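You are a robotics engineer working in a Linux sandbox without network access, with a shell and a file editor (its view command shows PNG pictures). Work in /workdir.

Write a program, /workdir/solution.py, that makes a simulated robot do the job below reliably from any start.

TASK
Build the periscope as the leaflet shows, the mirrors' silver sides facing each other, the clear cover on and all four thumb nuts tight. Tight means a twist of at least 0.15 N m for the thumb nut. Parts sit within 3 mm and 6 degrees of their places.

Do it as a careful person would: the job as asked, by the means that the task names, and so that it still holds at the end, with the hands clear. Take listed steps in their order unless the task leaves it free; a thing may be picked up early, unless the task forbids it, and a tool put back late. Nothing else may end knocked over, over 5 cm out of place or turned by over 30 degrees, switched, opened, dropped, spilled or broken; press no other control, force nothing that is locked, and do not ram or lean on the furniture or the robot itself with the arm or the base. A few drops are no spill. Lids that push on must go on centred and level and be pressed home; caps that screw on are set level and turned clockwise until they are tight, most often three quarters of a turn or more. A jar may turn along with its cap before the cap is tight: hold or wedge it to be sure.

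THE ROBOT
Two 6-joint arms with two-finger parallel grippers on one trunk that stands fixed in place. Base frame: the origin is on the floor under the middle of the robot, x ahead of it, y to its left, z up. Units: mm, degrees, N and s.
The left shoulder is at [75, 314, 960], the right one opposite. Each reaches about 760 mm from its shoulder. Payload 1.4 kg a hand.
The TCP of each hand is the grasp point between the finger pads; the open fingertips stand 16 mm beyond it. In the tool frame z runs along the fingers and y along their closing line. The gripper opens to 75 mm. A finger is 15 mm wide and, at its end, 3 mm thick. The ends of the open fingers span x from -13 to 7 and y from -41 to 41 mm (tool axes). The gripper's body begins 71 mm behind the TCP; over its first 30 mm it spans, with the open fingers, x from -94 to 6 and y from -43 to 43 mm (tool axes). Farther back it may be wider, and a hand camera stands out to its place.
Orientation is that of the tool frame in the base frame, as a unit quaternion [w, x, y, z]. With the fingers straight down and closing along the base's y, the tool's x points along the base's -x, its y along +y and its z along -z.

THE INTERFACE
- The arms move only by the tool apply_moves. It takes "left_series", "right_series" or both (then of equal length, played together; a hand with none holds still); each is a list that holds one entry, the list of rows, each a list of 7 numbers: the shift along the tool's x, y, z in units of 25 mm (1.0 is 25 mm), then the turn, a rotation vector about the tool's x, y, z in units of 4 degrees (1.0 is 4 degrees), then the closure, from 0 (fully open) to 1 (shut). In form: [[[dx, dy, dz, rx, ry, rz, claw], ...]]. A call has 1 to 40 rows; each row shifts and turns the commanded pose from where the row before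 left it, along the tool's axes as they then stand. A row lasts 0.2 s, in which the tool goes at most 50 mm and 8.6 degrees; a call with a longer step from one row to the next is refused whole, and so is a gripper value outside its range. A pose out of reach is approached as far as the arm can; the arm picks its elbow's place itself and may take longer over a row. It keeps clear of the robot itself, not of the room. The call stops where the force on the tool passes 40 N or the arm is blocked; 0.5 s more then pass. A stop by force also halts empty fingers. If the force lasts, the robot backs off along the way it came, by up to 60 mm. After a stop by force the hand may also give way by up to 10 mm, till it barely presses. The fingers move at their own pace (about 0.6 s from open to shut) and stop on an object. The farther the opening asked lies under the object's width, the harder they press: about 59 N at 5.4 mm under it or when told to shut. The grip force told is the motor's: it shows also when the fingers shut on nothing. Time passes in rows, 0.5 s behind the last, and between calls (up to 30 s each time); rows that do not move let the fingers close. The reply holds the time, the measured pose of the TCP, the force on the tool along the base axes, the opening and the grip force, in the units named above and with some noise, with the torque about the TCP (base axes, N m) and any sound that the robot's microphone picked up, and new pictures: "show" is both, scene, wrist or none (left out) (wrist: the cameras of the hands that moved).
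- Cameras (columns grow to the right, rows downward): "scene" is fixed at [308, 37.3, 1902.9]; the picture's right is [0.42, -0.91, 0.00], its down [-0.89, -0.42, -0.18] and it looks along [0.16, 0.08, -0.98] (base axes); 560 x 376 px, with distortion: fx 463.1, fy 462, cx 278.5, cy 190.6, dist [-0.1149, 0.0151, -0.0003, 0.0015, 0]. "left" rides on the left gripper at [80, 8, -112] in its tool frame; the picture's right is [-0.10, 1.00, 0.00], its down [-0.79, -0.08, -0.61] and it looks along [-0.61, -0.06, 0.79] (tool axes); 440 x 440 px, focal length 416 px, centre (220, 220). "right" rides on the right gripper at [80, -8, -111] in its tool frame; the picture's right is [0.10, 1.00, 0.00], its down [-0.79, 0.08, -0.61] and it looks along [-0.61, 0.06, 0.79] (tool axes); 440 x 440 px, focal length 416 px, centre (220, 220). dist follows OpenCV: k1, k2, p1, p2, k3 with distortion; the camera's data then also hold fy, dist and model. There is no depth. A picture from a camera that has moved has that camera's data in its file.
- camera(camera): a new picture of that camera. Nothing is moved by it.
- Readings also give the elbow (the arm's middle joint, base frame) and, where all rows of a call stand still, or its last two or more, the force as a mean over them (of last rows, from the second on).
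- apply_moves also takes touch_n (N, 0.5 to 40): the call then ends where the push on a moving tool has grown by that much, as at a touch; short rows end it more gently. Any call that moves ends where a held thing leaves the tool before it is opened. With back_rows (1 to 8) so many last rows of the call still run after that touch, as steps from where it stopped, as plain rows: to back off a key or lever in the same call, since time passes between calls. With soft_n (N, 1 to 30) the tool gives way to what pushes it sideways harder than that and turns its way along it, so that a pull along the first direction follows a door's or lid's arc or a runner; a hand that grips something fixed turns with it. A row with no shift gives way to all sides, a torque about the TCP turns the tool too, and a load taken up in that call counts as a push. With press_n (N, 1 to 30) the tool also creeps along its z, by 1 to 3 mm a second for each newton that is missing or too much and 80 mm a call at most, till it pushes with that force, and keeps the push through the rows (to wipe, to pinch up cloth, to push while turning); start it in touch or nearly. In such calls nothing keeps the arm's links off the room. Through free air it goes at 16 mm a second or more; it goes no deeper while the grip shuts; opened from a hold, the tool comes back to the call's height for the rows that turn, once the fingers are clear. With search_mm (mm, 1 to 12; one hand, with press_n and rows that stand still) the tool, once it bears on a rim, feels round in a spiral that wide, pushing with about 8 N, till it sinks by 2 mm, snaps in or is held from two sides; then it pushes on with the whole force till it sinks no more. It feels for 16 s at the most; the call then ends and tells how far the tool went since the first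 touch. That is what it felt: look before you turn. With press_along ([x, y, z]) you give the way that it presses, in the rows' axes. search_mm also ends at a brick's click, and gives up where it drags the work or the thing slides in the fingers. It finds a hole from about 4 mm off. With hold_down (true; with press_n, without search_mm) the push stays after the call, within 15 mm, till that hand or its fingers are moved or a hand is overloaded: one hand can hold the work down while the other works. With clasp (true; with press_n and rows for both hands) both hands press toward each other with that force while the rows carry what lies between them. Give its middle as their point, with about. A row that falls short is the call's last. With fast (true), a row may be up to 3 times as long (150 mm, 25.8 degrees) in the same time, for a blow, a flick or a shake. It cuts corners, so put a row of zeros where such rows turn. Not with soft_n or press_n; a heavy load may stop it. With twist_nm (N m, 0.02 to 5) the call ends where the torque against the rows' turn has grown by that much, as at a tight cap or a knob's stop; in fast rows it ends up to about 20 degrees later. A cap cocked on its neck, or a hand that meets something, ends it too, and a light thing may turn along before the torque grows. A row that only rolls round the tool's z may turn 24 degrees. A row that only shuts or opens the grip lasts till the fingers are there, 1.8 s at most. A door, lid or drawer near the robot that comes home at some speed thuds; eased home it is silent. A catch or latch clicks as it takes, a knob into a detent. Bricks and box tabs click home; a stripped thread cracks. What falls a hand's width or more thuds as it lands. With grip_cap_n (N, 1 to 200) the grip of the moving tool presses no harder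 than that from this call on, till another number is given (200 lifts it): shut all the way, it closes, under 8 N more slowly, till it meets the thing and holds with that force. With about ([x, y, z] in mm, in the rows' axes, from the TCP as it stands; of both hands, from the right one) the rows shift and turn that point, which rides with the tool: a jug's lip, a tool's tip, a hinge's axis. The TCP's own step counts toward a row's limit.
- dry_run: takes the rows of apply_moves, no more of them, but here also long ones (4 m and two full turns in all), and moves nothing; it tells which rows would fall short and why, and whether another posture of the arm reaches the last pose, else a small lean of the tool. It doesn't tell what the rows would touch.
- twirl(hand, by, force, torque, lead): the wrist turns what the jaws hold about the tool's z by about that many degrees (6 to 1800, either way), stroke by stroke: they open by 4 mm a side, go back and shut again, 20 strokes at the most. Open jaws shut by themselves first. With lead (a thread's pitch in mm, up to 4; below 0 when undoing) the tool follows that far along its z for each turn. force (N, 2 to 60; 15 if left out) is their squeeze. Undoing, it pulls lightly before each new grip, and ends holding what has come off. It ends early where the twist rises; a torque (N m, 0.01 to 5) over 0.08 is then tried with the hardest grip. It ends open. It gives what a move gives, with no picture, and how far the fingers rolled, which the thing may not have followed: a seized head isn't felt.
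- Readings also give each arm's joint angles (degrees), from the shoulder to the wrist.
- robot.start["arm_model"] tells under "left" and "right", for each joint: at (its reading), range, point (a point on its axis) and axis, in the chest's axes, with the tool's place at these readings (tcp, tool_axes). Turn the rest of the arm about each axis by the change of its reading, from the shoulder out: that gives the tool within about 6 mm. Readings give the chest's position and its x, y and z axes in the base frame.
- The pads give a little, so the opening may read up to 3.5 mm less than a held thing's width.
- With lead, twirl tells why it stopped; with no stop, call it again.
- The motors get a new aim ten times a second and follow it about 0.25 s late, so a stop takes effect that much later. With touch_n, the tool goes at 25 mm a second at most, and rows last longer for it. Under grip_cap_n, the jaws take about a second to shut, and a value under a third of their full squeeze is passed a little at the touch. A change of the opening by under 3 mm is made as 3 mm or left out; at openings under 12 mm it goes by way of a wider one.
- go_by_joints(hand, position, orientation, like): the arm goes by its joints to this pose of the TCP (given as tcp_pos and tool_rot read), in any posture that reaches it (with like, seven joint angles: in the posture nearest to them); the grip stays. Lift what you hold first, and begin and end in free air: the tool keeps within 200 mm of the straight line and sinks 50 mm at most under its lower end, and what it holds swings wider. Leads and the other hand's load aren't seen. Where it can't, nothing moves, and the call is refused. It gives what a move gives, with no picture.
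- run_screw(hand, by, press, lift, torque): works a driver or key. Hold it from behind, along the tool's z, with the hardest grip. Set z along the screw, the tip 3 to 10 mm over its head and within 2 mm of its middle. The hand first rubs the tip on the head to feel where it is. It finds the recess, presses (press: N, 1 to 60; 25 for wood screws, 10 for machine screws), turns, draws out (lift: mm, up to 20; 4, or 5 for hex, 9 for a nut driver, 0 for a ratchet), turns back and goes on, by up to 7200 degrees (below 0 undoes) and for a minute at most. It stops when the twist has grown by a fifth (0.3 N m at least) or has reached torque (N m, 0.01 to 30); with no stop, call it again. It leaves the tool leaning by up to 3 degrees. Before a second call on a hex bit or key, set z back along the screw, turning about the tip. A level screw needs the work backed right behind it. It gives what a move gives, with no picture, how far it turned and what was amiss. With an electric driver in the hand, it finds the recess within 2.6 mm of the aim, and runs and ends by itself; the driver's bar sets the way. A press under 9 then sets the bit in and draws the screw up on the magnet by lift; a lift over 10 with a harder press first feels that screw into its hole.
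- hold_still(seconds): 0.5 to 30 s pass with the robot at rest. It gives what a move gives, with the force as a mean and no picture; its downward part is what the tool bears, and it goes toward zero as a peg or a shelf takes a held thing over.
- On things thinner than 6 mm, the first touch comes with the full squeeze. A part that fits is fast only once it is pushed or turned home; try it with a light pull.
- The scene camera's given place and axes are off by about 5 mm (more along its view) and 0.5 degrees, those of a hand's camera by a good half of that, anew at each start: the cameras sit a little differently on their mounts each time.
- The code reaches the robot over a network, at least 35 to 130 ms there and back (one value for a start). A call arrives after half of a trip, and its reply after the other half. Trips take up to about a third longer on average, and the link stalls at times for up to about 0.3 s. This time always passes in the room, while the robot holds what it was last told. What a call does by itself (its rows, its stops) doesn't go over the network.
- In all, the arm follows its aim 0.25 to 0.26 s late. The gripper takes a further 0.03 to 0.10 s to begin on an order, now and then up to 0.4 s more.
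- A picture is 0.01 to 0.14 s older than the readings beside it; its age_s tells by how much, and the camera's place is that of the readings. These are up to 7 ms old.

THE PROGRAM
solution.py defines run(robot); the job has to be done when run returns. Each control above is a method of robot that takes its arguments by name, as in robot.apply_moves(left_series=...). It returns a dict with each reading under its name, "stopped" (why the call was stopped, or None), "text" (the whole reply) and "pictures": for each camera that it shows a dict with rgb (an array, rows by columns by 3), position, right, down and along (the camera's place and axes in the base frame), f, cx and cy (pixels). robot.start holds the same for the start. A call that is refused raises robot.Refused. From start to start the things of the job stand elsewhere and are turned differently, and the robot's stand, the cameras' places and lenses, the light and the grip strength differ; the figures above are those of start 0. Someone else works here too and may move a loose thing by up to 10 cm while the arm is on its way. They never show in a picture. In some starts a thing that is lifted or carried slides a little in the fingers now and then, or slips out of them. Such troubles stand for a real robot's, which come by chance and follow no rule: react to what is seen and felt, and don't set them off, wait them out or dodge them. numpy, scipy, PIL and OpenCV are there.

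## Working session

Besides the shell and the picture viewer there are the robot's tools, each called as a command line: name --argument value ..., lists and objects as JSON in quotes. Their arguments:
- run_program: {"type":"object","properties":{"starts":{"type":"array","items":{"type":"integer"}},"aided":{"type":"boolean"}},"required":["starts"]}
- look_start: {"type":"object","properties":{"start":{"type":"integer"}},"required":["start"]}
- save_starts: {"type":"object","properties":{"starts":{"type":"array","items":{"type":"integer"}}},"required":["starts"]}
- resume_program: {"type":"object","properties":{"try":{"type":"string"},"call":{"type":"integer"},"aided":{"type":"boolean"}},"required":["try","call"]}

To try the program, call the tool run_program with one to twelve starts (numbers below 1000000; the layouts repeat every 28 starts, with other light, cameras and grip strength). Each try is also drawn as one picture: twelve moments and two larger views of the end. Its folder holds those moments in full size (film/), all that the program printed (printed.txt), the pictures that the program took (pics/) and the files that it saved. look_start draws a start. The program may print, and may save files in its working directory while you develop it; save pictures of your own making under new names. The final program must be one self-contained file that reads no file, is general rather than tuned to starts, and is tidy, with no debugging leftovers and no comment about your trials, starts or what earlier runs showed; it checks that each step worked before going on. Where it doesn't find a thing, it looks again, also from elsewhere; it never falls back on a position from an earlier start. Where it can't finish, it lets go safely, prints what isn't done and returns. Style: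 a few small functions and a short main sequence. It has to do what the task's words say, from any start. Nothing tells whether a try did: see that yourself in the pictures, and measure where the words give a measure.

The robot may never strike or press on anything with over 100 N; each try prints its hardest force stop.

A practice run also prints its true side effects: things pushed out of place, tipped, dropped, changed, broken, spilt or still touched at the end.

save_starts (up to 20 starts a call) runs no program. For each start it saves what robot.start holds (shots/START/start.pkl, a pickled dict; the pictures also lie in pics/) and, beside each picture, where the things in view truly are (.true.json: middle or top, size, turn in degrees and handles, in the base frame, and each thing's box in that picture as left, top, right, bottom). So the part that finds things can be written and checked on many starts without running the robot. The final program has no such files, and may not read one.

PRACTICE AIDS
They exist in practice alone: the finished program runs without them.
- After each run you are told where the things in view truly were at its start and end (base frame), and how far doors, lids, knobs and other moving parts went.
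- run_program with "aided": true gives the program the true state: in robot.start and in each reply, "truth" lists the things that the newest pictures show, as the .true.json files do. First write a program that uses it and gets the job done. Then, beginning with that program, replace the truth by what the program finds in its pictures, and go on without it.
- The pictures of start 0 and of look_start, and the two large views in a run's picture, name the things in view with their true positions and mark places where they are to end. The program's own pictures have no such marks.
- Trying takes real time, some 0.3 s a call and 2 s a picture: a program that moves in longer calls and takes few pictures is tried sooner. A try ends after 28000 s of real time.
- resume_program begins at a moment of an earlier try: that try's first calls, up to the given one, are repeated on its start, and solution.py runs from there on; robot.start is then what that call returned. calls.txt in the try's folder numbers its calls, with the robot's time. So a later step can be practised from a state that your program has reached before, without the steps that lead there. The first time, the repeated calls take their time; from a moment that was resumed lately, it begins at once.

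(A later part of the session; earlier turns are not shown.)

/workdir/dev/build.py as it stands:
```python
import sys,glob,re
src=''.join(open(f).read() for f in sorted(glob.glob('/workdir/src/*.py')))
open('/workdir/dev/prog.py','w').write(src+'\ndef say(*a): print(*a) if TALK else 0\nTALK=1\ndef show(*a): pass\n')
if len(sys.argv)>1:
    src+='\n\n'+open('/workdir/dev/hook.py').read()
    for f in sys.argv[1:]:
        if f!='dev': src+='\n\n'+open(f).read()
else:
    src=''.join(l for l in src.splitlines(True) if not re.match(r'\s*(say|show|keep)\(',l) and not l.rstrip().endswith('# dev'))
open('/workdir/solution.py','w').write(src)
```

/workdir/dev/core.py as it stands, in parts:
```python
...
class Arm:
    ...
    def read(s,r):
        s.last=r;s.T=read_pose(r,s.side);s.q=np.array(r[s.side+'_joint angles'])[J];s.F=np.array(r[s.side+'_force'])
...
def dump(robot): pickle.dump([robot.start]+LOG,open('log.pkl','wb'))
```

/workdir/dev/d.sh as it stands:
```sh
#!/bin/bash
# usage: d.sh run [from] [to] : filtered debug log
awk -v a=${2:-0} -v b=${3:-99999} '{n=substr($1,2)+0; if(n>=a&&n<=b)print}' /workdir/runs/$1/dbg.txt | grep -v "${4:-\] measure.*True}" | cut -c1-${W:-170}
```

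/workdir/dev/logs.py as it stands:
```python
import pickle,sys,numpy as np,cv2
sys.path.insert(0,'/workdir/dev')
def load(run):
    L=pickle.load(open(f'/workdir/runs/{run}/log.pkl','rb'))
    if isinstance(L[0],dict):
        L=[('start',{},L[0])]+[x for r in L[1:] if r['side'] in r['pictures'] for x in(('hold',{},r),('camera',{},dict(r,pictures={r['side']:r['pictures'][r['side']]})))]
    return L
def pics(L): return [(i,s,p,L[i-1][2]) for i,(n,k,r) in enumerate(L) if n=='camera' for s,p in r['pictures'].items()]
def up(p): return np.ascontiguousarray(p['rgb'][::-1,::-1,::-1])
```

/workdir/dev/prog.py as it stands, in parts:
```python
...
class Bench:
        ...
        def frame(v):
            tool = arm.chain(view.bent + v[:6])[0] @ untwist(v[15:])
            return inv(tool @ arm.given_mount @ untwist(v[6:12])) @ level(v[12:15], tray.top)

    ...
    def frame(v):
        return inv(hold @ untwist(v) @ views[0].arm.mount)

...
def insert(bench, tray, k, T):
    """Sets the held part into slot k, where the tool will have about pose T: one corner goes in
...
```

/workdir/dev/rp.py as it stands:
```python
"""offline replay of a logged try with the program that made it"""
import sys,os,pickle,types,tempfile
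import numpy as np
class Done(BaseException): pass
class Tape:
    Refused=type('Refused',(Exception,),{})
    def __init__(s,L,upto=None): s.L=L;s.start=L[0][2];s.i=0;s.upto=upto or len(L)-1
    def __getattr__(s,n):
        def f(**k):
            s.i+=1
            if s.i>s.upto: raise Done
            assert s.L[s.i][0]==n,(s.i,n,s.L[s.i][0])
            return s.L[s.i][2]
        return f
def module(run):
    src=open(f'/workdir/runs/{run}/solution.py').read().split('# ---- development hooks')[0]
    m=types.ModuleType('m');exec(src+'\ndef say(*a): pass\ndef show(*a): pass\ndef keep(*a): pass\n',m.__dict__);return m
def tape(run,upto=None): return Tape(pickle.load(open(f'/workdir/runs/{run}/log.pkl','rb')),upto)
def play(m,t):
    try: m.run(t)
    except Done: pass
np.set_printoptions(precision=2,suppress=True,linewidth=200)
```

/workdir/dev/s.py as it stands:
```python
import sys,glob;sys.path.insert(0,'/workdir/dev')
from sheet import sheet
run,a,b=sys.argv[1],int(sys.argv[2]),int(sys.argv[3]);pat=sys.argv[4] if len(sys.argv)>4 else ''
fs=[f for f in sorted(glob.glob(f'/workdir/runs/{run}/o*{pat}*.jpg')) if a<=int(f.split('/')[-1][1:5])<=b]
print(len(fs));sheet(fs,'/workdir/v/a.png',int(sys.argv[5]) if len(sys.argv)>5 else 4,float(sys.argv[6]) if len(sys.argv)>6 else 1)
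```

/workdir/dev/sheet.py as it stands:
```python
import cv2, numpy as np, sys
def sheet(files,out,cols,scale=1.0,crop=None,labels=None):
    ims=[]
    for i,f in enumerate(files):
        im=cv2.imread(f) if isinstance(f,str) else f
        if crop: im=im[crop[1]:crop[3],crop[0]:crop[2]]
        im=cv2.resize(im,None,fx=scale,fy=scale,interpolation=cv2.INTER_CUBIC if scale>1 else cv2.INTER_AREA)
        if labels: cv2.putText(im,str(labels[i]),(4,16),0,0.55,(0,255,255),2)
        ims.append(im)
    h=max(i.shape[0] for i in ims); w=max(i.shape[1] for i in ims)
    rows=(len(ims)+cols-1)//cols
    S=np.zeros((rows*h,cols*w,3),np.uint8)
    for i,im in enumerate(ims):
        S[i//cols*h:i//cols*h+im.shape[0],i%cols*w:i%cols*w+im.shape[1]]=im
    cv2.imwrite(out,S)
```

resume_program --try "020_start75" --call 441

```text
start 75: the program ran to its end; ended at 615 s after 32 calls; force stops 0; side effects: none; picture: runs/021_start75/film.png
truly, at the start (base frame, mm): grooved periscope board middle [580.0, 3.0, 782.0], turned 44.0 degrees; long wall middle [653.0, 288.0, 776.0], turned -90.0 degrees; long wall middle [601.0, 288.0, 776.0], turned -90.0 degrees; end wall middle [549.0, 340.0, 776.0], turned -90.0 degrees; end wall middle [549.0, 236.0, 776.0], turned -90.0 degrees; window pane middle [497.0, 340.0, 776.0], turned -90.0 degrees; window pane middle [497.0, 236.0, 776.0], turned -90.0 degrees; red-backed mirror middle [445.0, 340.0, 776.0], turned -90.0 degrees; red-backed mirror middle [445.0, 236.0, 776.0], turned -90.0 degrees; periscope cover middle [550.0, -256.0, 768.0], turned 0.0 degrees; thumb nut middle [635.0, -354.0, 761.0], turned 1.0 degrees; thumb nut middle [509.0, -368.0, 761.0], turned 127.0 degrees; thumb nut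 middle [562.0, -422.0, 753.0], turned 3.0 degrees; thumb nut middle [635.0, -415.0, 753.0], turned 179.0 degrees; wall rack middle [549.0, 288.0, 748.0], turned -90.0 degrees; cover board middle [550.0, -292.0, 746.0], turned -90.0 degrees
truly, at the end (base frame, mm): grooved periscope board middle [445.0, 52.0, 782.0], turned 32.0 degrees; long wall middle [500.0, 40.0, 777.0], turned -148.0 degrees; long wall middle [390.0, 64.0, 777.0], turned -148.0 degrees; end wall middle [533.0, 107.0, 777.0], turned 122.0 degrees; end wall middle [357.0, -4.0, 777.0], turned 122.0 degrees; window pane middle [484.0, 122.0, 777.0], turned -148.0 degrees; window pane middle [406.0, -19.0, 777.0], turned -148.0 degrees; red-backed mirror middle [501.0, 87.0, 777.0], turned -103.0 degrees; red-backed mirror middle [389.0, 17.0, 777.0], turned 77.0 degrees; periscope cover middle [550.0, -256.0, 768.0], turned 0.0 degrees; thumb nut middle [635.0, -354.0, 761.0], turned 1.0 degrees; thumb nut middle [509.0, -368.0, 761.0], turned 127.0 degrees; thumb nut middle [562.0, -422.0, 753.0], turned 3.0 degrees; thumb nut middle [635.0, -415.0, 753.0], turned 179.0 degrees; wall rack middle [533.0, 292.0, 748.0], turned -89.0 degrees; cover board middle [550.0, -292.0, 746.0], turned -90.0 degrees
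```

```bash
cd /workdir; cut -c1-150 runs/021_start75/calls2.txt; cut -c1-160 runs/021_start75/dbg.txt; python dev/s.py 021_start75 440 480 rack 4 0.9
```

```text
442 580.0 apply_moves l {} [338.3, 289.9, 889.2] F [-3.3, 0.4, -0.2] M [-0.03, -0.01, -0.04] op 74.6 0.0  
443 582.1 apply_moves l {} [318.2, 323.1, 880.0] F [-1.9, -0.4, -1.3] M [-0.01, -0.02, -0.03] op 74.6 0.0  
446 585.1 apply_moves l {} [318.1, 323.8, 804.7] F [0.9, 0.6, -0.9] M [-0.01, -0.03, -0.01] op 74.6 0.0  
449 587.8 apply_moves l {} [319.6, 323.9, 792.8] F [-0.4, 0.0, 1.5] M [-0.03, 0.01, 0.0] op 26.9 0.0  
450 588.7 apply_moves l {} [318.9, 323.9, 776.9] F [-0.7, 0.2, 1.4] M [0.01, 0.04, 0.01] op 26.9 0.1  
451 589.5 apply_moves l {} [318.6, 324.1, 775.8] F [-0.8, 0.2, 0.4] M [0.02, -0.02, 0.0] op 26.9 0.0  
452 590.5 apply_moves l {} [316.9, 323.4, 761.9] F [-2.2, -1.0, 1.6] M [-0.03, 0.02, -0.01] op 26.9 0.1  
453 591.3 apply_moves l {} [318.4, 323.8, 762.3] F [-2.7, -0.4, 1.3] M [-0.01, -0.02, 0.02] op 26.9 0.1  
454 592.0 apply_moves l {} [318.8, 323.5, 761.5] F [-2.5, -0.6, 0.2] M [0.02, 0.02, -0.02] op 26.9 0.1  
455 592.8 apply_moves l {} [317.3, 323.2, 762.4] F [2.2, 1.5, -2.3] M [0.06, -0.05, -0.01] op 26.9 0.0  
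456 594.0 apply_moves l {'grip_cap_n': 200} [318.3, 323.4, 762.5] F [0.0, 0.0, -0.5] M [0.0, -0.39, 0.05] op 21.1 52.1  
457 595.1 apply_moves l {} [316.5, 322.8, 768.6] F [2.7, 0.4, -6.0] M [-0.01, 0.21, 0.02] op 21.1 51.6  
458 596.1 apply_moves l {} [321.9, 323.4, 771.1] F [-4.4, -0.6, 0.0] M [-0.22, -0.08, 0.04] op 21.1 52.2  
459 597.3 apply_moves l {} [342.0, 323.4, 770.5] F [-4.2, -0.1, -1.7] M [-0.04, 0.14, -0.07] op 21.1 52.0  
460 598.5 apply_moves l {} [364.4, 324.7, 769.2] F [-3.9, 0.9, -2.1] M [-0.12, 0.05, -0.08] op 21.1 51.6  
461 599.6 apply_moves l {} [385.7, 325.0, 769.7] F [-4.6, -0.7, -0.8] M [-0.1, 0.07, -0.11] op 21.1 51.3  
462 600.8 apply_moves l {} [406.9, 325.6, 770.7] F [-3.7, -1.1, -1.9] M [-0.11, 0.04, -0.16] op 21.1 51.6  
463 601.8 apply_moves l {} [415.9, 324.8, 764.4] F [-7.2, 1.6, 4.5] M [0.08, -0.35, -0.05] op 21.1 52.0  
464 602.6 apply_moves l {} [416.0, 325.2, 764.3] F [-7.8, -0.8, 5.3] M [0.08, -0.43, -0.02] op 21.1 51.9  
465 603.4 apply_moves l {} [416.1, 325.1, 764.3] F [-7.9, -0.4, 5.9] M [0.13, -0.43, 0.04] op 21.1 52.1  
466 604.1 apply_moves l {} [416.2, 325.2, 764.4] F [-1.1, -0.6, 6.7] M [0.23, -0.05, -0.04] op 21.1 51.4  
467 604.9 apply_moves l {} [416.4, 325.1, 764.2] F [-7.7, 0.0, 5.8] M [0.14, -0.19, 0.02] op 21.1 52.0  
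468 606.1 apply_moves l {} [415.1, 325.8, 764.6] F [2.0, 0.0, 4.2] M [0.15, 0.02, -0.04] op 21.1 52.3  
469 608.1 apply_moves l {'grip_cap_n': 200} [414.7, 326.6, 764.7] F [0.2, -0.1, -0.1] M [0.0, 0.01, 0.02] op 25.9 0.0  
470 609.7 apply_moves l {} [416.8, 328.2, 878.5] F [0.4, 0.0, -1.4] M [0.02, 0.0, 0.02] op 25.9 0.0  
471 613.7 apply_moves l {} [425.9, 305.1, 947.0] F [-4.6, -0.4, -1.0] M [0.0, -0.04, 0.05] op 74.9 0.0  
[441] route rack 11 [441.09 287.51   0.42] [541.09 287.51   0.42]
[445] measure l rack True [159, 168] [441.13 288.26   0.55] d [0.04 0.75 0.13] local [ 0.02  0.61 -0.86  0.14 -0.01  0.05]
[448] measure l rack True [109, 114] [442.01 288.53   0.55] d [0.89 0.26 0.  ] local [ 1.06  0.51 -0.46  0.17 -0.02  0.03]
[456] grasp l [ 0.29 -0.29 -0.3  -0.04  0.07 -0.09] 21.1
[473] measure l rack True [489, 493] [536.48 288.61   0.47] d [-2.95 -0.2  -0.18] local [-1.08  0.25 -1.1   0.08  0.31 -0.  ]
[473] DONE the rack in its place
[473] TIME 614.8 569.9 real 980 cpu 3
3
```

View /workdir/v/a.png

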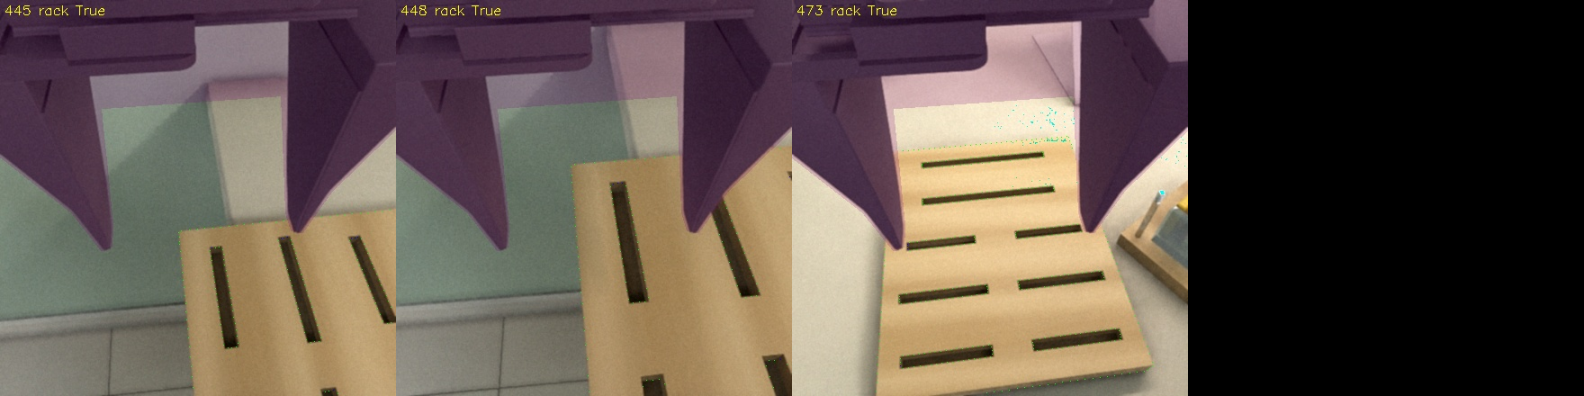

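```bash
cd /workdir; awk '$1>=612 && $1<=618' runs/016_start1/calls2.txt | cut -c1-170; cat dev/k4.py; cd dev; python k4.py 1 5 12 17 20 22 24 2>&1 | cut -c1-220 | tail -40
```

```text
612 757.5 apply_moves r {} [398.5, -391.3, 770.0] F [0.7, -0.1, 0.0] M [0.02, 0.08, -0.02] op 39.8 0.1  
613 758.8 apply_moves r {'grip_cap_n': 200} [398.8, -391.6, 769.3] F [0.4, -0.2, 0.7] M [-0.04, 0.01, 0.01] op 24.3 54.9  
614 759.7 apply_moves r {} [398.9, -391.2, 778.0] F [2.2, -2.8, -2.3] M [-0.01, -0.03, 0.0] op 24.3 54.8  
615 761.3 apply_moves r {} [399.9, -393.2, 837.0] F [3.2, -2.5, -1.6] M [-0.03, 0.01, 0.01] op 24.3 55.1  
616 767.3 apply_moves r {} [406.9, -181.1, 829.2] F [2.9, 2.3, -1.4] M [0.06, 0.07, -0.03] op 24.1 55.3  
617 768.8 apply_moves r {} [407.3, -180.6, 789.0] F [0.0, 0.4, 2.1] M [-0.01, 0.04, 0.0] op 0.0 41.8 stopped in row 6 (right hand): the held thing left the tool; the comm
618 769.8 apply_moves l {'grip_cap_n': 200} [202.5, 462.2, 992.2] F [0.6, -0.1, 0.2] M [-0.01, -0.02, 0.0] op 74.5 0.0  
from replay import *
out=[];P.say=lambda *a:out.append(a)
for s in map(int,sys.argv[1:]):
    r=R();r.start=pickle.load(open(f'/workdir/shots/{s}/start.pkl','rb'));b=Bench(r);L=lay.layout(s)
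    for tray,n,o in ((b.rack,'rack',90),(b.mat,'cover board',90)):
        t=lay.get(L,n)[0];tray.place[:]=*t['centre'][:2],wrap(t['yaw']+o,180);tray.seen=tray.pose
    N=lay.get(L,'thumb nut');line=f'{s}'
    for t in N:
        tilt=t['tilt'];c=np.array(t['centre'],float);res=[]
        for az in ((0,) if tilt<5 or tilt>175 else (t['yaw'],t['yaw']+90,t['yaw']+180,t['yaw']+270)):
            T=pose(c)@turn(z=az)@turn(y=tilt)@shift(z=2.5)
            try: choose_grip(b,T,[np.array(o['centre'],float) for o in N if o is not t]);ok=''
            except Failed: ok='FAIL'
            v=out[-1][4].split();res.append((min(float(v[1]),float(v[3])),ok))
        line+=' | t%d %.1f%s'%(tilt,*min(res))
    print(line,flush=True)
1 | t180 2.7 | t90 2.9 | t180 2.9 | t90 0.5
5 | t0 5.5 | t0 5.5
12 | t0 5.5 | t0 5.5 | t90 0.9 | t180 2.7
17 | t0 5.5 | t0 5.5 | t0 5.5 | t0 4.1
20 | t0 5.5 | t0 5.5 | t0 4.0 | t50 2.7
22 | t0 5.5 | t90 3.5 | t0 4.4 | t0 4.3
24 | t0 5.5 | t180 2.7 | t0 5.5 | t51 3.1
```

```bash
cd /workdir; python dev/build.py; awk 'length>100' solution.py | head; python dev/build.py dev; rm -rf /tmp/src_022; cp -r src /tmp/src_022; python -c "import ast;ast.parse(open('solution.py').read())"
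```

```text
(no output)
```

run_program --starts '[73,76,80,64,68,106]'

```text
start 73: the program ran to its end; ended at 2180 s after 1393 calls; force stops 0; side effects: none; picture: runs/022_start73/film.png
truly, at the start (base frame, mm): grooved periscope board middle [489.0, 77.0, 782.0], turned -33.0 degrees; long wall middle [603.0, 338.0, 776.0], turned -90.0 degrees; long wall middle [551.0, 338.0, 776.0], turned -90.0 degrees; end wall middle [499.0, 390.0, 776.0], turned -90.0 degrees; end wall middle [499.0, 286.0, 776.0], turned -90.0 degrees; window pane middle [447.0, 390.0, 776.0], turned -90.0 degrees; window pane middle [447.0, 286.0, 776.0], turned -90.0 degrees; red-backed mirror middle [395.0, 390.0, 776.0], turned -90.0 degrees; red-backed mirror middle [395.0, 286.0, 776.0], turned -90.0 degrees; periscope cover middle [523.0, -184.0, 768.0], turned -7.0 degrees; thumb nut middle [383.0, -270.0, 761.0], turned -157.0 degrees; thumb nut middle [521.0, -320.0, 761.0], turned -35.0 degrees; thumb nut middle [433.0, -329.0, 749.0], turned 29.0 degrees; thumb nut middle [627.0, -326.0, 761.0], turned -98.0 degrees; wall rack middle [499.0, 338.0, 748.0], turned -90.0 degrees; cover board middle [518.0, -220.0, 746.0], turned -97.0 degrees
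truly, at the end (base frame, mm): grooved periscope board middle [407.0, 67.0, 782.0], turned 62.0 degrees; long wall middle [461.0, 84.0, 777.0], turned -118.0 degrees; long wall middle [354.0, 51.0, 777.0], turned -118.0 degrees; end wall middle [457.0, 159.0, 777.0], turned 152.0 degrees; end wall middle [357.0, -24.0, 777.0], turned 152.0 degrees; window pane middle [407.0, 148.0, 777.0], turned -119.0 degrees; window pane middle [408.0, -13.0, 777.0], turned -119.0 degrees; red-backed mirror middle [439.0, 126.0, 777.0], turned -73.0 degrees; red-backed mirror middle [376.0, 10.0, 777.0], turned 107.0 degrees; periscope cover middle [408.0, 68.0, 822.0], turned 62.0 degrees; thumb nut middle [383.0, -270.0, 761.0], turned -157.0 degrees; thumb nut middle [394.0, -61.0, 822.0], turned 90.0 degrees; thumb nut middle [421.0, 195.0, 822.0], turned -180.0 degrees; thumb nut middle [507.0, 149.0, 822.0], turned -152.0 degrees; wall rack middle [483.0, 340.0, 748.0], turned -95.0 degrees; cover board middle [518.0, -220.0, 746.0], turned -97.0 degrees
fit_nut: no loose nut is to be seen
fit_nut: no loose nut is to be seen
fit_nut: no loose nut is to be seen
fit_nut: no loose nut is to be seen
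fit_nut: no loose nut is to be seen
Not done: thumb nut 4; tightening the thumb nuts.

start 76: the program ran to its end; ended at 2163 s after 1361 calls; force stops 0; side effects: none; picture: runs/022_start76/film.png
truly, at the start (base frame, mm): grooved periscope board middle [501.0, 59.0, 782.0], turned -80.0 degrees; long wall middle [603.0, 338.0, 776.0], turned -90.0 degrees; long wall middle [551.0, 338.0, 776.0], turned -90.0 degrees; end wall middle [499.0, 390.0, 776.0], turned -90.0 degrees; end wall middle [499.0, 286.0, 776.0], turned -90.0 degrees; window pane middle [447.0, 390.0, 776.0], turned -90.0 degrees; window pane middle [447.0, 286.0, 776.0], turned -90.0 degrees; red-backed mirror middle [395.0, 390.0, 776.0], turned -90.0 degrees; red-backed mirror middle [395.0, 286.0, 776.0], turned -90.0 degrees; periscope cover middle [500.0, -206.0, 768.0], turned 0.0 degrees; thumb nut middle [375.0, -330.0, 761.0], turned -35.0 degrees; thumb nut middle [433.0, -340.0, 761.0], turned -18.0 degrees; thumb nut middle [583.0, -321.0, 761.0], turned 26.0 degrees; thumb nut middle [493.0, -359.0, 752.0], turned 69.0 degrees; cover board middle [500.0, -242.0, 746.0], turned -90.0 degrees; wall rack middle [499.0, 338.0, 748.0], turned -90.0 degrees
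truly, at the end (base frame, mm): grooved periscope board middle [394.0, 40.0, 782.0], turned -80.0 degrees; long wall middle [362.0, -6.0, 777.0], turned -80.0 degrees; long wall middle [426.0, 86.0, 777.0], turned 100.0 degrees; end wall middle [412.0, -63.0, 777.0], turned -170.0 degrees; end wall middle [377.0, 142.0, 777.0], turned -171.0 degrees; window pane middle [445.0, -23.0, 777.0], turned 100.0 degrees; window pane middle [344.0, 103.0, 777.0], turned 100.0 degrees; red-backed mirror middle [405.0, -25.0, 777.0], turned 144.0 degrees; red-backed mirror middle [383.0, 105.0, 777.0], turned -35.0 degrees; periscope cover middle [394.0, 40.0, 822.0], turned 99.0 degrees; thumb nut middle [366.0, -86.0, 821.0], turned 68.0 degrees; thumb nut middle [326.0, 149.0, 821.0], turned -51.0 degrees; thumb nut middle [423.0, 165.0, 821.0], turned -55.0 degrees; thumb nut middle [463.0, -69.0, 821.0], turned -116.0 degrees; wall rack middle [470.0, 339.0, 748.0], turned -88.0 degrees; cover board middle [500.0, -242.0, 746.0], turned -90.0 degrees
nut 3: 0.27 N m at the wrist
nut 2: 0.29 N m at the wrist
nut 4: 0.29 N m at the wrist
nut 3: 0.30 N m at the wrist
nut 4: 0.33 N m at the wrist
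nut 1: 0.27 N m at the wrist
nut 2: 0.31 N m at the wrist
nut 1: 0.27 N m at the wrist
The periscope is built.

start 80: the program ran to its end; ended at 2265 s after 1504 calls; force stops 0; side effects: none; picture: runs/022_start80/film.png
truly, at the start (base frame, mm): grooved periscope board middle [521.0, 37.0, 782.0], turned 131.0 degrees; long wall middle [603.0, 338.0, 776.0], turned -90.0 degrees; long wall middle [551.0, 338.0, 776.0], turned -90.0 degrees; end wall middle [499.0, 390.0, 776.0], turned -90.0 degrees; end wall middle [499.0, 286.0, 776.0], turned -90.0 degrees; window pane middle [447.0, 390.0, 776.0], turned -90.0 degrees; window pane middle [447.0, 286.0, 776.0], turned -90.0 degrees; red-backed mirror middle [395.0, 390.0, 776.0], turned -90.0 degrees; red-backed mirror middle [395.0, 286.0, 776.0], turned -90.0 degrees; periscope cover middle [506.0, -207.0, 768.0], turned 0.0 degrees; thumb nut middle [374.0, -324.0, 761.0], turned -112.0 degrees; thumb nut middle [620.0, -388.0, 749.0], turned -150.0 degrees; thumb nut middle [452.0, -324.0, 761.0], turned -180.0 degrees; thumb nut middle [548.0, -359.0, 752.0], turned 69.0 degrees; wall rack middle [499.0, 338.0, 748.0], turned -90.0 degrees; cover board middle [506.0, -243.0, 746.0], turned -90.0 degrees
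truly, at the end (base frame, mm): grooved periscope board middle [403.0, 21.0, 782.0], turned 106.0 degrees; long wall middle [377.0, -28.0, 777.0], turned 106.0 degrees; long wall middle [430.0, 70.0, 777.0], turned 106.0 degrees; end wall middle [433.0, -79.0, 777.0], turned -164.0 degrees; end wall middle [375.0, 121.0, 777.0], turned -164.0 degrees; window pane middle [461.0, -36.0, 777.0], turned 106.0 degrees; window pane middle [346.0, 78.0, 777.0], turned 106.0 degrees; red-backed mirror middle [385.0, 84.0, 777.0], turned -29.0 degrees; periscope cover middle [403.0, 21.0, 822.0], turned 106.0 degrees; thumb nut middle [323.0, 122.0, 821.0], turned 138.0 degrees; thumb nut middle [483.0, -80.0, 821.0], turned -128.0 degrees; thumb nut middle [389.0, -107.0, 821.0], turned -66.0 degrees; thumb nut middle [418.0, 149.0, 821.0], turned -1.0 degrees; wall rack middle [483.0, 347.0, 748.0], turned -95.0 degrees; cover board middle [506.0, -243.0, 746.0], turned -90.0 degrees
nut 3: 0.27 N m at the wrist
nut 2: 0.29 N m at the wrist
nut 4: 0.29 N m at the wrist
nut 3: 0.29 N m at the wrist
nut 4: 0.28 N m at the wrist
nut 1: 0.29 N m at the wrist
nut 2: 0.29 N m at the wrist
nut 1: 0.29 N m at the wrist
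The periscope is built.

start 64: the program ran to its end; ended at 2190 s after 1478 calls; force stops 0; side effects: none; picture: runs/022_start64/film.png
truly, at the start (base frame, mm): grooved periscope board middle [537.0, 22.0, 782.0], turned -97.0 degrees; long wall middle [653.0, 288.0, 776.0], turned -90.0 degrees; long wall middle [601.0, 288.0, 776.0], turned -90.0 degrees; end wall middle [549.0, 340.0, 776.0], turned -90.0 degrees; end wall middle [549.0, 236.0, 776.0], turned -90.0 degrees; window pane middle [497.0, 340.0, 776.0], turned -90.0 degrees; window pane middle [497.0, 236.0, 776.0], turned -90.0 degrees; red-backed mirror middle [445.0, 340.0, 776.0], turned -90.0 degrees; red-backed mirror middle [445.0, 236.0, 776.0], turned -90.0 degrees; periscope cover middle [550.0, -256.0, 768.0], turned 0.0 degrees; thumb nut middle [404.0, -364.0, 752.0], turned 102.0 degrees; thumb nut middle [491.0, -411.0, 752.0], turned 42.0 degrees; thumb nut middle [543.0, -349.0, 761.0], turned -132.0 degrees; thumb nut middle [609.0, -376.0, 761.0], turned -108.0 degrees; cover board middle [550.0, -292.0, 746.0], turned -90.0 degrees; wall rack middle [549.0, 288.0, 748.0], turned -90.0 degrees
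truly, at the end (base frame, mm): grooved periscope board middle [426.0, 13.0, 782.0], turned -94.0 degrees; long wall middle [467.0, 50.0, 777.0], turned -94.0 degrees; long wall middle [384.0, -24.0, 777.0], turned -94.0 degrees; end wall middle [433.0, 117.0, 777.0], turned 176.0 degrees; end wall middle [418.0, -91.0, 777.0], turned 176.0 degrees; window pane middle [392.0, 86.0, 777.0], turned -94.0 degrees; window pane middle [460.0, -60.0, 777.0], turned -94.0 degrees; red-backed mirror middle [431.0, 79.0, 777.0], turned -49.0 degrees; red-backed mirror middle [421.0, -53.0, 777.0], turned 131.0 degrees; periscope cover middle [425.0, 12.0, 822.0], turned 86.0 degrees; thumb nut middle [385.0, 135.0, 821.0], turned 75.0 degrees; thumb nut middle [466.0, -109.0, 821.0], turned -71.0 degrees; thumb nut middle [482.0, 129.0, 821.0], turned -52.0 degrees; wall rack middle [532.0, 287.0, 748.0], turned -90.0 degrees; cover board middle [550.0, -292.0, 746.0], turned -90.0 degrees
nut 1: 0.29 N m at the wrist
nut 3: 0.29 N m at the wrist
nut 4: 0.29 N m at the wrist
nut 4: 0.32 N m at the wrist
nut 3: 0.31 N m at the wrist
nut 2: 0.30 N m at the wrist
nut 1: 0.28 N m at the wrist
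nut 2: 0.31 N m at the wrist
The periscope is built.

start 68: the program ran to its end; ended at 2256 s after 1450 calls; force stops 0; side effects: none; picture: runs/022_start68/film.png
truly, at the start (base frame, mm): grooved periscope board middle [479.0, 23.0, 782.0], turned -72.0 degrees; long wall middle [553.0, 338.0, 776.0], turned -90.0 degrees; long wall middle [501.0, 338.0, 776.0], turned -90.0 degrees; end wall middle [449.0, 390.0, 776.0], turned -90.0 degrees; end wall middle [449.0, 286.0, 776.0], turned -90.0 degrees; window pane middle [397.0, 390.0, 776.0], turned -90.0 degrees; window pane middle [397.0, 286.0, 776.0], turned -90.0 degrees; red-backed mirror middle [345.0, 390.0, 776.0], turned -90.0 degrees; red-backed mirror middle [345.0, 286.0, 776.0], turned -90.0 degrees; periscope cover middle [466.0, -205.0, 768.0], turned 0.0 degrees; thumb nut middle [354.0, -312.0, 761.0], turned -90.0 degrees; thumb nut middle [418.0, -312.0, 761.0], turned -90.0 degrees; thumb nut middle [565.0, -364.0, 753.0], turned -6.0 degrees; thumb nut middle [365.0, -413.0, 749.0], turned -77.0 degrees; wall rack middle [449.0, 338.0, 748.0], turned -90.0 degrees; cover board middle [450.0, -242.0, 746.0], turned -90.0 degrees
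truly, at the end (base frame, mm): grooved periscope board middle [372.0, 45.0, 782.0], turned 57.0 degrees; long wall middle [317.0, 33.0, 777.0], turned -124.0 degrees; long wall middle [426.0, 56.0, 777.0], turned -123.0 degrees; end wall middle [429.0, 131.0, 777.0], turned -33.0 degrees; end wall middle [314.0, -42.0, 777.0], turned -33.0 degrees; window pane middle [378.0, 125.0, 777.0], turned -124.0 degrees; window pane middle [365.0, -36.0, 777.0], turned -124.0 degrees; red-backed mirror middle [408.0, 99.0, 777.0], turned -78.0 degrees; red-backed mirror middle [335.0, -10.0, 777.0], turned 102.0 degrees; periscope cover middle [371.0, 44.0, 822.0], turned -124.0 degrees; thumb nut middle [478.0, 117.0, 820.0], turned 133.0 degrees; thumb nut middle [396.0, 171.0, 821.0], turned -36.0 degrees; thumb nut middle [347.0, -82.0, 821.0], turned -6.0 degrees; wall rack middle [449.0, 338.0, 748.0], turned -90.0 degrees; cover board middle [450.0, -242.0, 746.0], turned -90.0 degrees
nut 1: 0.29 N m at the wrist
nut 4: 0.27 N m at the wrist
nut 2: 0.28 N m at the wrist
nut 1: 0.34 N m at the wrist
nut 3: 0.30 N m at the wrist
nut 4: 0.28 N m at the wrist
nut 3: 0.30 N m at the wrist
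nut 2: 0.30 N m at the wrist
The periscope is built.

start 106: the program ran to its end; ended at 2220 s after 1493 calls; force stops 0; side effects: none; picture: runs/022_start106/film.png
truly, at the start (base frame, mm): grooved periscope board middle [597.0, 35.0, 782.0], turned 28.0 degrees; long wall middle [653.0, 288.0, 776.0], turned -90.0 degrees; long wall middle [601.0, 288.0, 776.0], turned -90.0 degrees; end wall middle [549.0, 340.0, 776.0], turned -90.0 degrees; end wall middle [549.0, 236.0, 776.0], turned -90.0 degrees; window pane middle [497.0, 340.0, 776.0], turned -90.0 degrees; window pane middle [497.0, 236.0, 776.0], turned -90.0 degrees; red-backed mirror middle [445.0, 340.0, 776.0], turned -90.0 degrees; red-backed mirror middle [445.0, 236.0, 776.0], turned -90.0 degrees; periscope cover middle [559.0, -223.0, 768.0], turned 16.0 degrees; thumb nut middle [526.0, -350.0, 761.0], turned 133.0 degrees; thumb nut middle [408.0, -428.0, 753.0], turned 117.0 degrees; thumb nut middle [598.0, -363.0, 761.0], turned -52.0 degrees; thumb nut middle [682.0, -379.0, 761.0], turned -57.0 degrees; cover board middle [550.0, -292.0, 746.0], turned -90.0 degrees; wall rack middle [549.0, 288.0, 748.0], turned -90.0 degrees
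truly, at the end (base frame, mm): grooved periscope board middle [436.0, 10.0, 782.0], turned 84.0 degrees; long wall middle [479.0, 46.0, 777.0], turned -96.0 degrees; long wall middle [392.0, -25.0, 777.0], turned -96.0 degrees; end wall middle [447.0, 114.0, 777.0], turned 174.0 degrees; end wall middle [424.0, -93.0, 777.0], turned 174.0 degrees; window pane middle [404.0, 84.0, 777.0], turned -96.0 degrees; window pane middle [467.0, -64.0, 777.0], turned -96.0 degrees; red-backed mirror middle [443.0, 76.0, 777.0], turned -51.0 degrees; red-backed mirror middle [429.0, -55.0, 777.0], turned 129.0 degrees; periscope cover middle [436.0, 11.0, 822.0], turned 84.0 degrees; thumb nut middle [472.0, -113.0, 821.0], turned 167.0 degrees; thumb nut middle [399.0, 134.0, 821.0], turned 18.0 degrees; thumb nut middle [497.0, 123.0, 821.0], turned -64.0 degrees; thumb nut middle [375.0, -103.0, 820.0], turned -159.0 degrees; wall rack middle [538.0, 299.0, 748.0], turned -87.0 degrees; cover board middle [550.0, -292.0, 746.0], turned -90.0 degrees
nut 4: 0.31 N m at the wrist
nut 1: 0.26 N m at the wrist
nut 3: 0.27 N m at the wrist
nut 4: 0.32 N m at the wrist
nut 3: 0.31 N m at the wrist
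nut 2: 0.29 N m at the wrist
nut 1: 0.28 N m at the wrist
nut 2: 0.31 N m at the wrist
The periscope is built.
```

```bash
cd /workdir; grep -E 'FAILED' runs/022_*/dbg.txt | cut -c1-150; grep -E "spots|DONE thumb|DONE the cover|route" runs/022_start73/dbg.txt | cut -c1-170; grep "measure r cover" runs/022_start73/dbg.txt | cut -c1-110 | awk 'NR%6==0' | head -30
```

```text
runs/022_start73/dbg.txt:[1006] FAILED fit_nut () no loose nut is to be seen
runs/022_start73/dbg.txt:[1100] FAILED fit_nut () no loose nut is to be seen
runs/022_start73/dbg.txt:[1197] FAILED fit_nut () no loose nut is to be seen
runs/022_start73/dbg.txt:[1294] FAILED fit_nut () no loose nut is to be seen
runs/022_start73/dbg.txt:[1388] FAILED fit_nut () no loose nut is to be seen
[58] route board 7 [488.36  78.79 -32.45] [428.36 108.79  -2.45]
[198] route rack 3 [493.4  344.26   0.56] [473.4  344.26  -5.44]
[462] DONE the cover
[477] spots [(519.0, -320.0, 5), (622.0, -324.0, 5), (429.0, -329.0, 3), (762.0, -429.0, 2), (380.0, -270.0, 1), (757.0, -392.0, 1), (780.0, -360.0, 1)]
[584] DONE thumb nut 1
[584] route board 14 [420.07 121.47  -2.4 ] [380.07  61.47 -80.4 ]
[629] spots [(379.0, -270.0, 2), (621.0, -326.0, 5), (426.0, -328.0, 3), (760.0, -431.0, 2), (754.0, -393.0, 1), (779.0, -361.0, 1)]
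[765] DONE thumb nut 2
[780] spots [(427.0, -328.0, 3), (760.0, -431.0, 2), (380.0, -269.0, 1), (752.0, -391.0, 1), (780.0, -359.0, 1)]
[883] DONE thumb nut 3
[883] route board 25 [373.52  58.76 -80.14] [403.52  68.76  63.86]
[931] spots [(761.0, -432.0, 2), (380.0, -270.0, 1), (780.0, -361.0, 1)]
[985] spots [(379.0, -267.0, 5), (761.0, -429.0, 3), (739.0, -458.0, 1), (754.0, -394.0, 1), (780.0, -360.0, 1)]
[1025] spots [(763.0, -431.0, 2), (380.0, -270.0, 1), (757.0, -393.0, 1), (782.0, -360.0, 1)]
[1082] spots [(380.0, -267.0, 6), (740.0, -462.0, 2), (760.0, -427.0, 3), (754.0, -393.0, 1), (781.0, -360.0, 1)]
[1119] spots [(762.0, -432.0, 2), (380.0, -269.0, 1), (756.0, -394.0, 1), (783.0, -361.0, 1)]
[1176] spots [(380.0, -266.0, 5), (759.0, -435.0, 3), (739.0, -463.0, 1), (756.0, -393.0, 1), (783.0, -360.0, 1)]
[1216] spots [(763.0, -431.0, 2), (380.0, -268.0, 1), (759.0, -392.0, 1), (784.0, -359.0, 1)]
[1273] spots [(380.0, -268.0, 7), (761.0, -431.0, 3), (739.0, -463.0, 1), (758.0, -393.0, 1), (783.0, -360.0, 1)]
[1313] spots [(761.0, -431.0, 2), (380.0, -269.0, 1), (757.0, -392.0, 1), (785.0, -359.0, 1)]
[1370] spots [(380.0, -266.0, 5), (764.0, -430.0, 3), (741.0, -464.0, 1), (758.0, -394.0, 1), (784.0, -361.0, 1)]
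[477] measure r cover's board True [189, 221] [ 518.47 -216.56   -6.73] d [-0.04  0.04 -0.01] local [-2.42 -1.
[487] measure r cover's board False [38, 46] [ 517.62 -217.97   -7.08] d [0. 0. 0.] local 
[632] measure r cover's board True [88, 93] [ 517.5  -218.27   -7.31] d [-0.11  0.11 -0.02] local [ 0.46  0.93
[668] measure r cover's board True [67, 72] [ 517.23 -217.92   -7.31] d [-0.03  0.02  0.01] local [-0.59  0.15
[780] measure r cover's board True [199, 199] [ 517.25 -218.04   -7.33] d [ 0.02 -0.02 -0.01] local [-0.97 -1.
[931] measure r cover's board True [135, 139] [ 517.24 -218.41   -7.42] d [-0.08  0.01 -0.02] local [-2.58 -1.
[943] measure r cover's board False [0, 0] [ 517.13 -218.26   -7.47] d [0. 0. 0.] local 
[988] measure r cover's board True [95, 101] [ 517.28 -218.19   -7.5 ] d [-0.02  0.02 -0.01] local [ 0.1   0.6
[1006] measure r cover's board False [0, 0] [ 517.24 -218.15   -7.51] d [0. 0. 0.] local 
[1028] measure r cover's board False [0, 0] [ 517.36 -218.11   -7.53] d [0. 0. 0.] local 
[1055] measure r cover's board True [202, 218] [ 517.43 -217.97   -7.54] d [0.05 0.02 0.  ] local [-0.89 -0.63
[1091] measure r cover's board False [0, 0] [ 517.34 -217.92   -7.57] d [0. 0. 0.] local 
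[1119] measure r cover's board True [132, 137] [ 517.42 -217.87   -7.58] d [-0.04  0.01 -0.01] local [-1.81 -1
[1131] measure r cover's board False [0, 0] [ 517.37 -217.81   -7.6 ] d [0. 0. 0.] local 
[1149] measure r cover's board True [200, 200] [ 517.43 -217.79   -7.63] d [-0.01 -0.   -0.  ] local [-0.42 -0
[1194] measure r cover's board False [0, 0] [ 517.39 -217.76   -7.63] d [0. 0. 0.] local 
[1216] measure r cover's board True [200, 200] [ 517.45 -217.72   -7.65] d [-0.02 -0.   -0.  ] local [-0.64 -0
[1246] measure r cover's board True [226, 229] [ 517.45 -217.66   -7.66] d [0.03 0.02 0.  ] local [ 0.29  0.39
[1279] measure r cover's board True [78, 78] [ 517.42 -217.64   -7.68] d [-0.02  0.01 -0.  ] local [ 0.62  0.6
[1313] measure r cover's board True [232, 234] [ 517.45 -217.62   -7.68] d [ 0.03  0.01 -0.  ] local [ 0.5   0
[1319] measure r cover's board True [86, 92] [ 517.46 -217.59   -7.7 ] d [-0.01  0.03 -0.  ] local [-0.56  2.2
[1343] measure r cover's board True [132, 135] [ 517.47 -217.56   -7.71] d [-0.03  0.   -0.01] local [-1.35 -0
[1382] measure r cover's board False [0, 0] [ 517.45 -217.56   -7.72] d [0. 0. 0.] local 
```

```bash
cd /workdir; W=150 dev/d.sh 022_start73 629 640 zzz; W=150 dev/d.sh 022_start73 931 1006 "measure" ; python - <<'E'
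import sys;sys.path.insert(0,'/workdir/dev')
from logs import *
from sheet import sheet
L=load('022_start73')
P=[(i,p) for i,s,p,r in pics(L) if 630<=i<=636 or 917<=i<=945 or 986<=i<=990]
print([i for i,_ in P])
sheet([up(p) for _,p in P],'/workdir/v/a.png',4,0.85,labels=[i for i,_ in P])
E
```

```text
[629] measure r cover's board True [222, 230] [ 517.8  -218.46   -7.24] d [0.35 0.05 0.02] local [ 0.21 -0.38 -1.54 -0.16  0.14  0.06]
[629] measure r cover's board True [176, 216] [ 517.88 -218.36   -7.23] d [0.08 0.1  0.01] local [-2.2   0.13 -1.99 -0.11  0.41  0.16]
[629] measure r cover's board True [122, 141] [ 517.62 -218.3    -7.28] d [-0.26  0.06 -0.06] local [-3.87 -1.24 -3.5  -0.38  0.65  0.16]
[629] measure r cover's board True [123, 178] [ 517.6  -218.39   -7.29] d [-0.02 -0.09 -0.01] local [-2.96 -1.8  -1.24 -0.3   0.57 -0.18]
[629] measure r cover's board True [191, 200] [ 517.62 -218.37   -7.28] d [0.02 0.02 0.  ] local [-0.63 -0.42 -1.85 -0.15  0.17  0.1 ]
[629] spots [(379.0, -270.0, 2), (621.0, -326.0, 5), (426.0, -328.0, 3), (760.0, -431.0, 2), (754.0, -393.0, 1), (779.0, -361.0, 1)]
[632] measure r cover's board True [88, 93] [ 517.5  -218.27   -7.31] d [-0.11  0.11 -0.02] local [ 0.46  0.93  0.79  0.16 -0.07 -0.03]
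[632] find_nut (array([ 381.82, -267.95,  763.34]), array([ 0., -0.,  1.]))
[635] measure r cover's board True [80, 80] [ 517.32 -218.03   -7.32] d [-0.19  0.23 -0.01] local [ 0.3   2.06  0.28  0.04 -0.04  0.27]
[638] measure r cover's board False [52, 104] [ 517.32 -218.03   -7.32] d [0. 0. 0.] local 
[638] find_nut (array([ 620.07, -326.82,  759.  ]), array([0., 0., 1.]))
[931] spots [(761.0, -432.0, 2), (380.0, -270.0, 1), (780.0, -361.0, 1)]
[934] find_nut None
[937] find_nut (array([ 381.16, -266.19,  763.07]), array([ 0., -0.,  1.]))
[985] spots [(379.0, -267.0, 5), (761.0, -429.0, 3), (739.0, -458.0, 1), (754.0, -394.0, 1), (780.0, -360.0, 1)]
[988] find_nut (array([ 381.25, -267.47,  762.43]), array([ 0., -0.,  1.]))
[994] find_nut (array([ 752.69, -434.38,  752.93]), array([-0.15,  0.99, -0.  ]))
[1003] find_nut None
[1006] FAILED fit_nut () no loose nut is to be seen
[632, 635, 919, 922, 925, 928, 931, 934, 937, 940, 943, 988]
```

View /workdir/v/a.png

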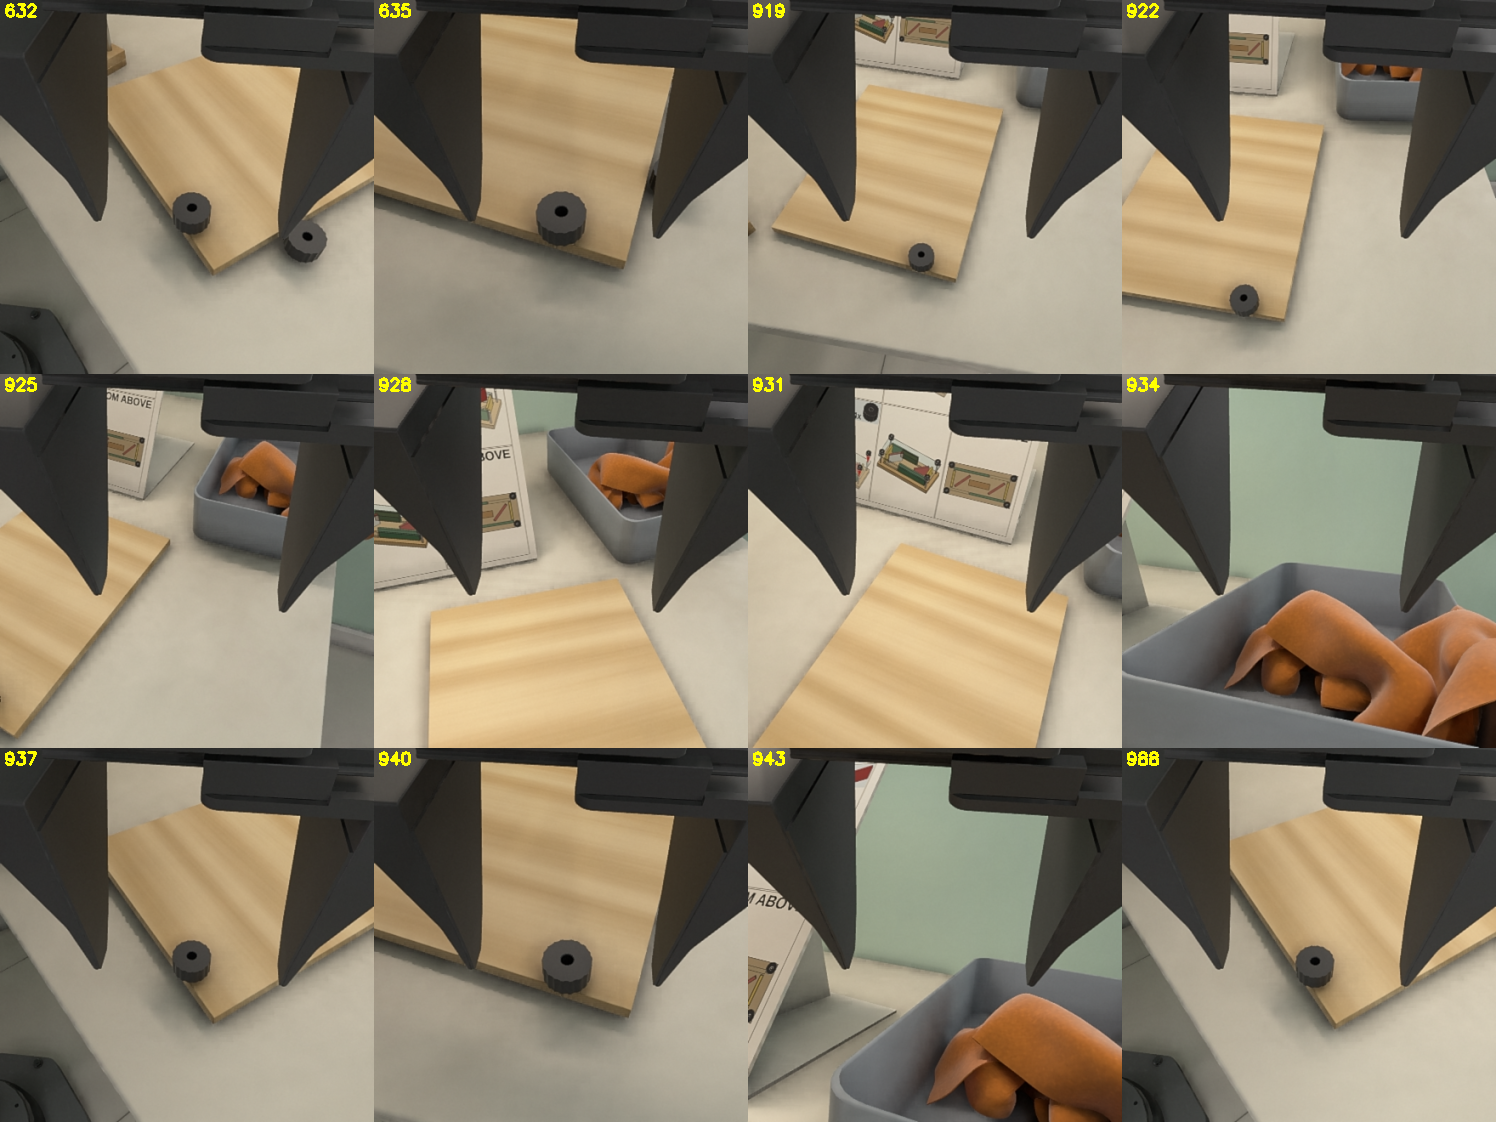

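```bash
cd /workdir/dev; cat > r4.py <<'E'
"""collects the views in which nuts were sought"""
from rp import *
import inspect,cv2
for run in sys.argv[1:]:
    m=module(run);t=tape(run);D=[]
    s0=m.spots_in;f0=m.find_nut
    def rec(v):
        return dict(rgb=np.uint8(np.clip(v.rgb/v.arm.balance+.5,0,255)),balance=v.arm.balance,mask=np.isnan(v.clear[...,0]),camera=v.camera,f=v.f,centre=v.centre)
    def spots_in(b,v):
        o=s0(b,v);fr=inspect.stack()[1]
        D.append(dict(kind='spots',i=t.i,who=fr.function,view=rec(v),out=o,mat=b.mat.place.copy(),board=b.board.place.copy(),rack=b.rack.place.copy(),front=b.front,root=b.right.root,point=fr.frame.f_locals.get('point')));return o
    def find_nut(views,pixel,grounds):
        T=f0(views,pixel,grounds);D[-1].update(nut=T,pixel=pixel,grounds=grounds,nviews=len(views));return T
    m.spots_in=spots_in;m.find_nut=find_nut
    try: play(m,t)
    except AssertionError as e: print('diverged',e)
    pickle.dump(D,open(f'/tmp/nuts_{run}.pkl','wb'));print(run,len(D),t.i,flush=True)
E
(python r4.py 022_start73 022_start76 022_start80 020_start57 020_start82 018_start33 018_start39 018_start34 > /tmp/r4a.out 2>&1 & python r4.py 022_start64 022_start68 022_start106 020_start83 020_start78 018_start41 018_start43 > /tmp/r4b.out 2>&1; wait; cat /tmp/r4a.out /tmp/r4b.out | grep -v "^nut\|^The\|fit_\|Not done")
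```

```text
022_start73 177 1393
022_start76 30 1361
022_start80 52 1504
020_start57 45 1563
020_start82 32 1648
018_start33 43 1499
put_rack_back: the rack does not go back
tighten_nut: the nut does not go down, or the board has moved
018_start39 37 1613
018_start34 173 1401
022_start64 34 1478
022_start68 38 1450
022_start106 32 1493
020_start83 39 1536
020_start78 37 1619
018_start41 32 1403
018_start43 30 1331
```

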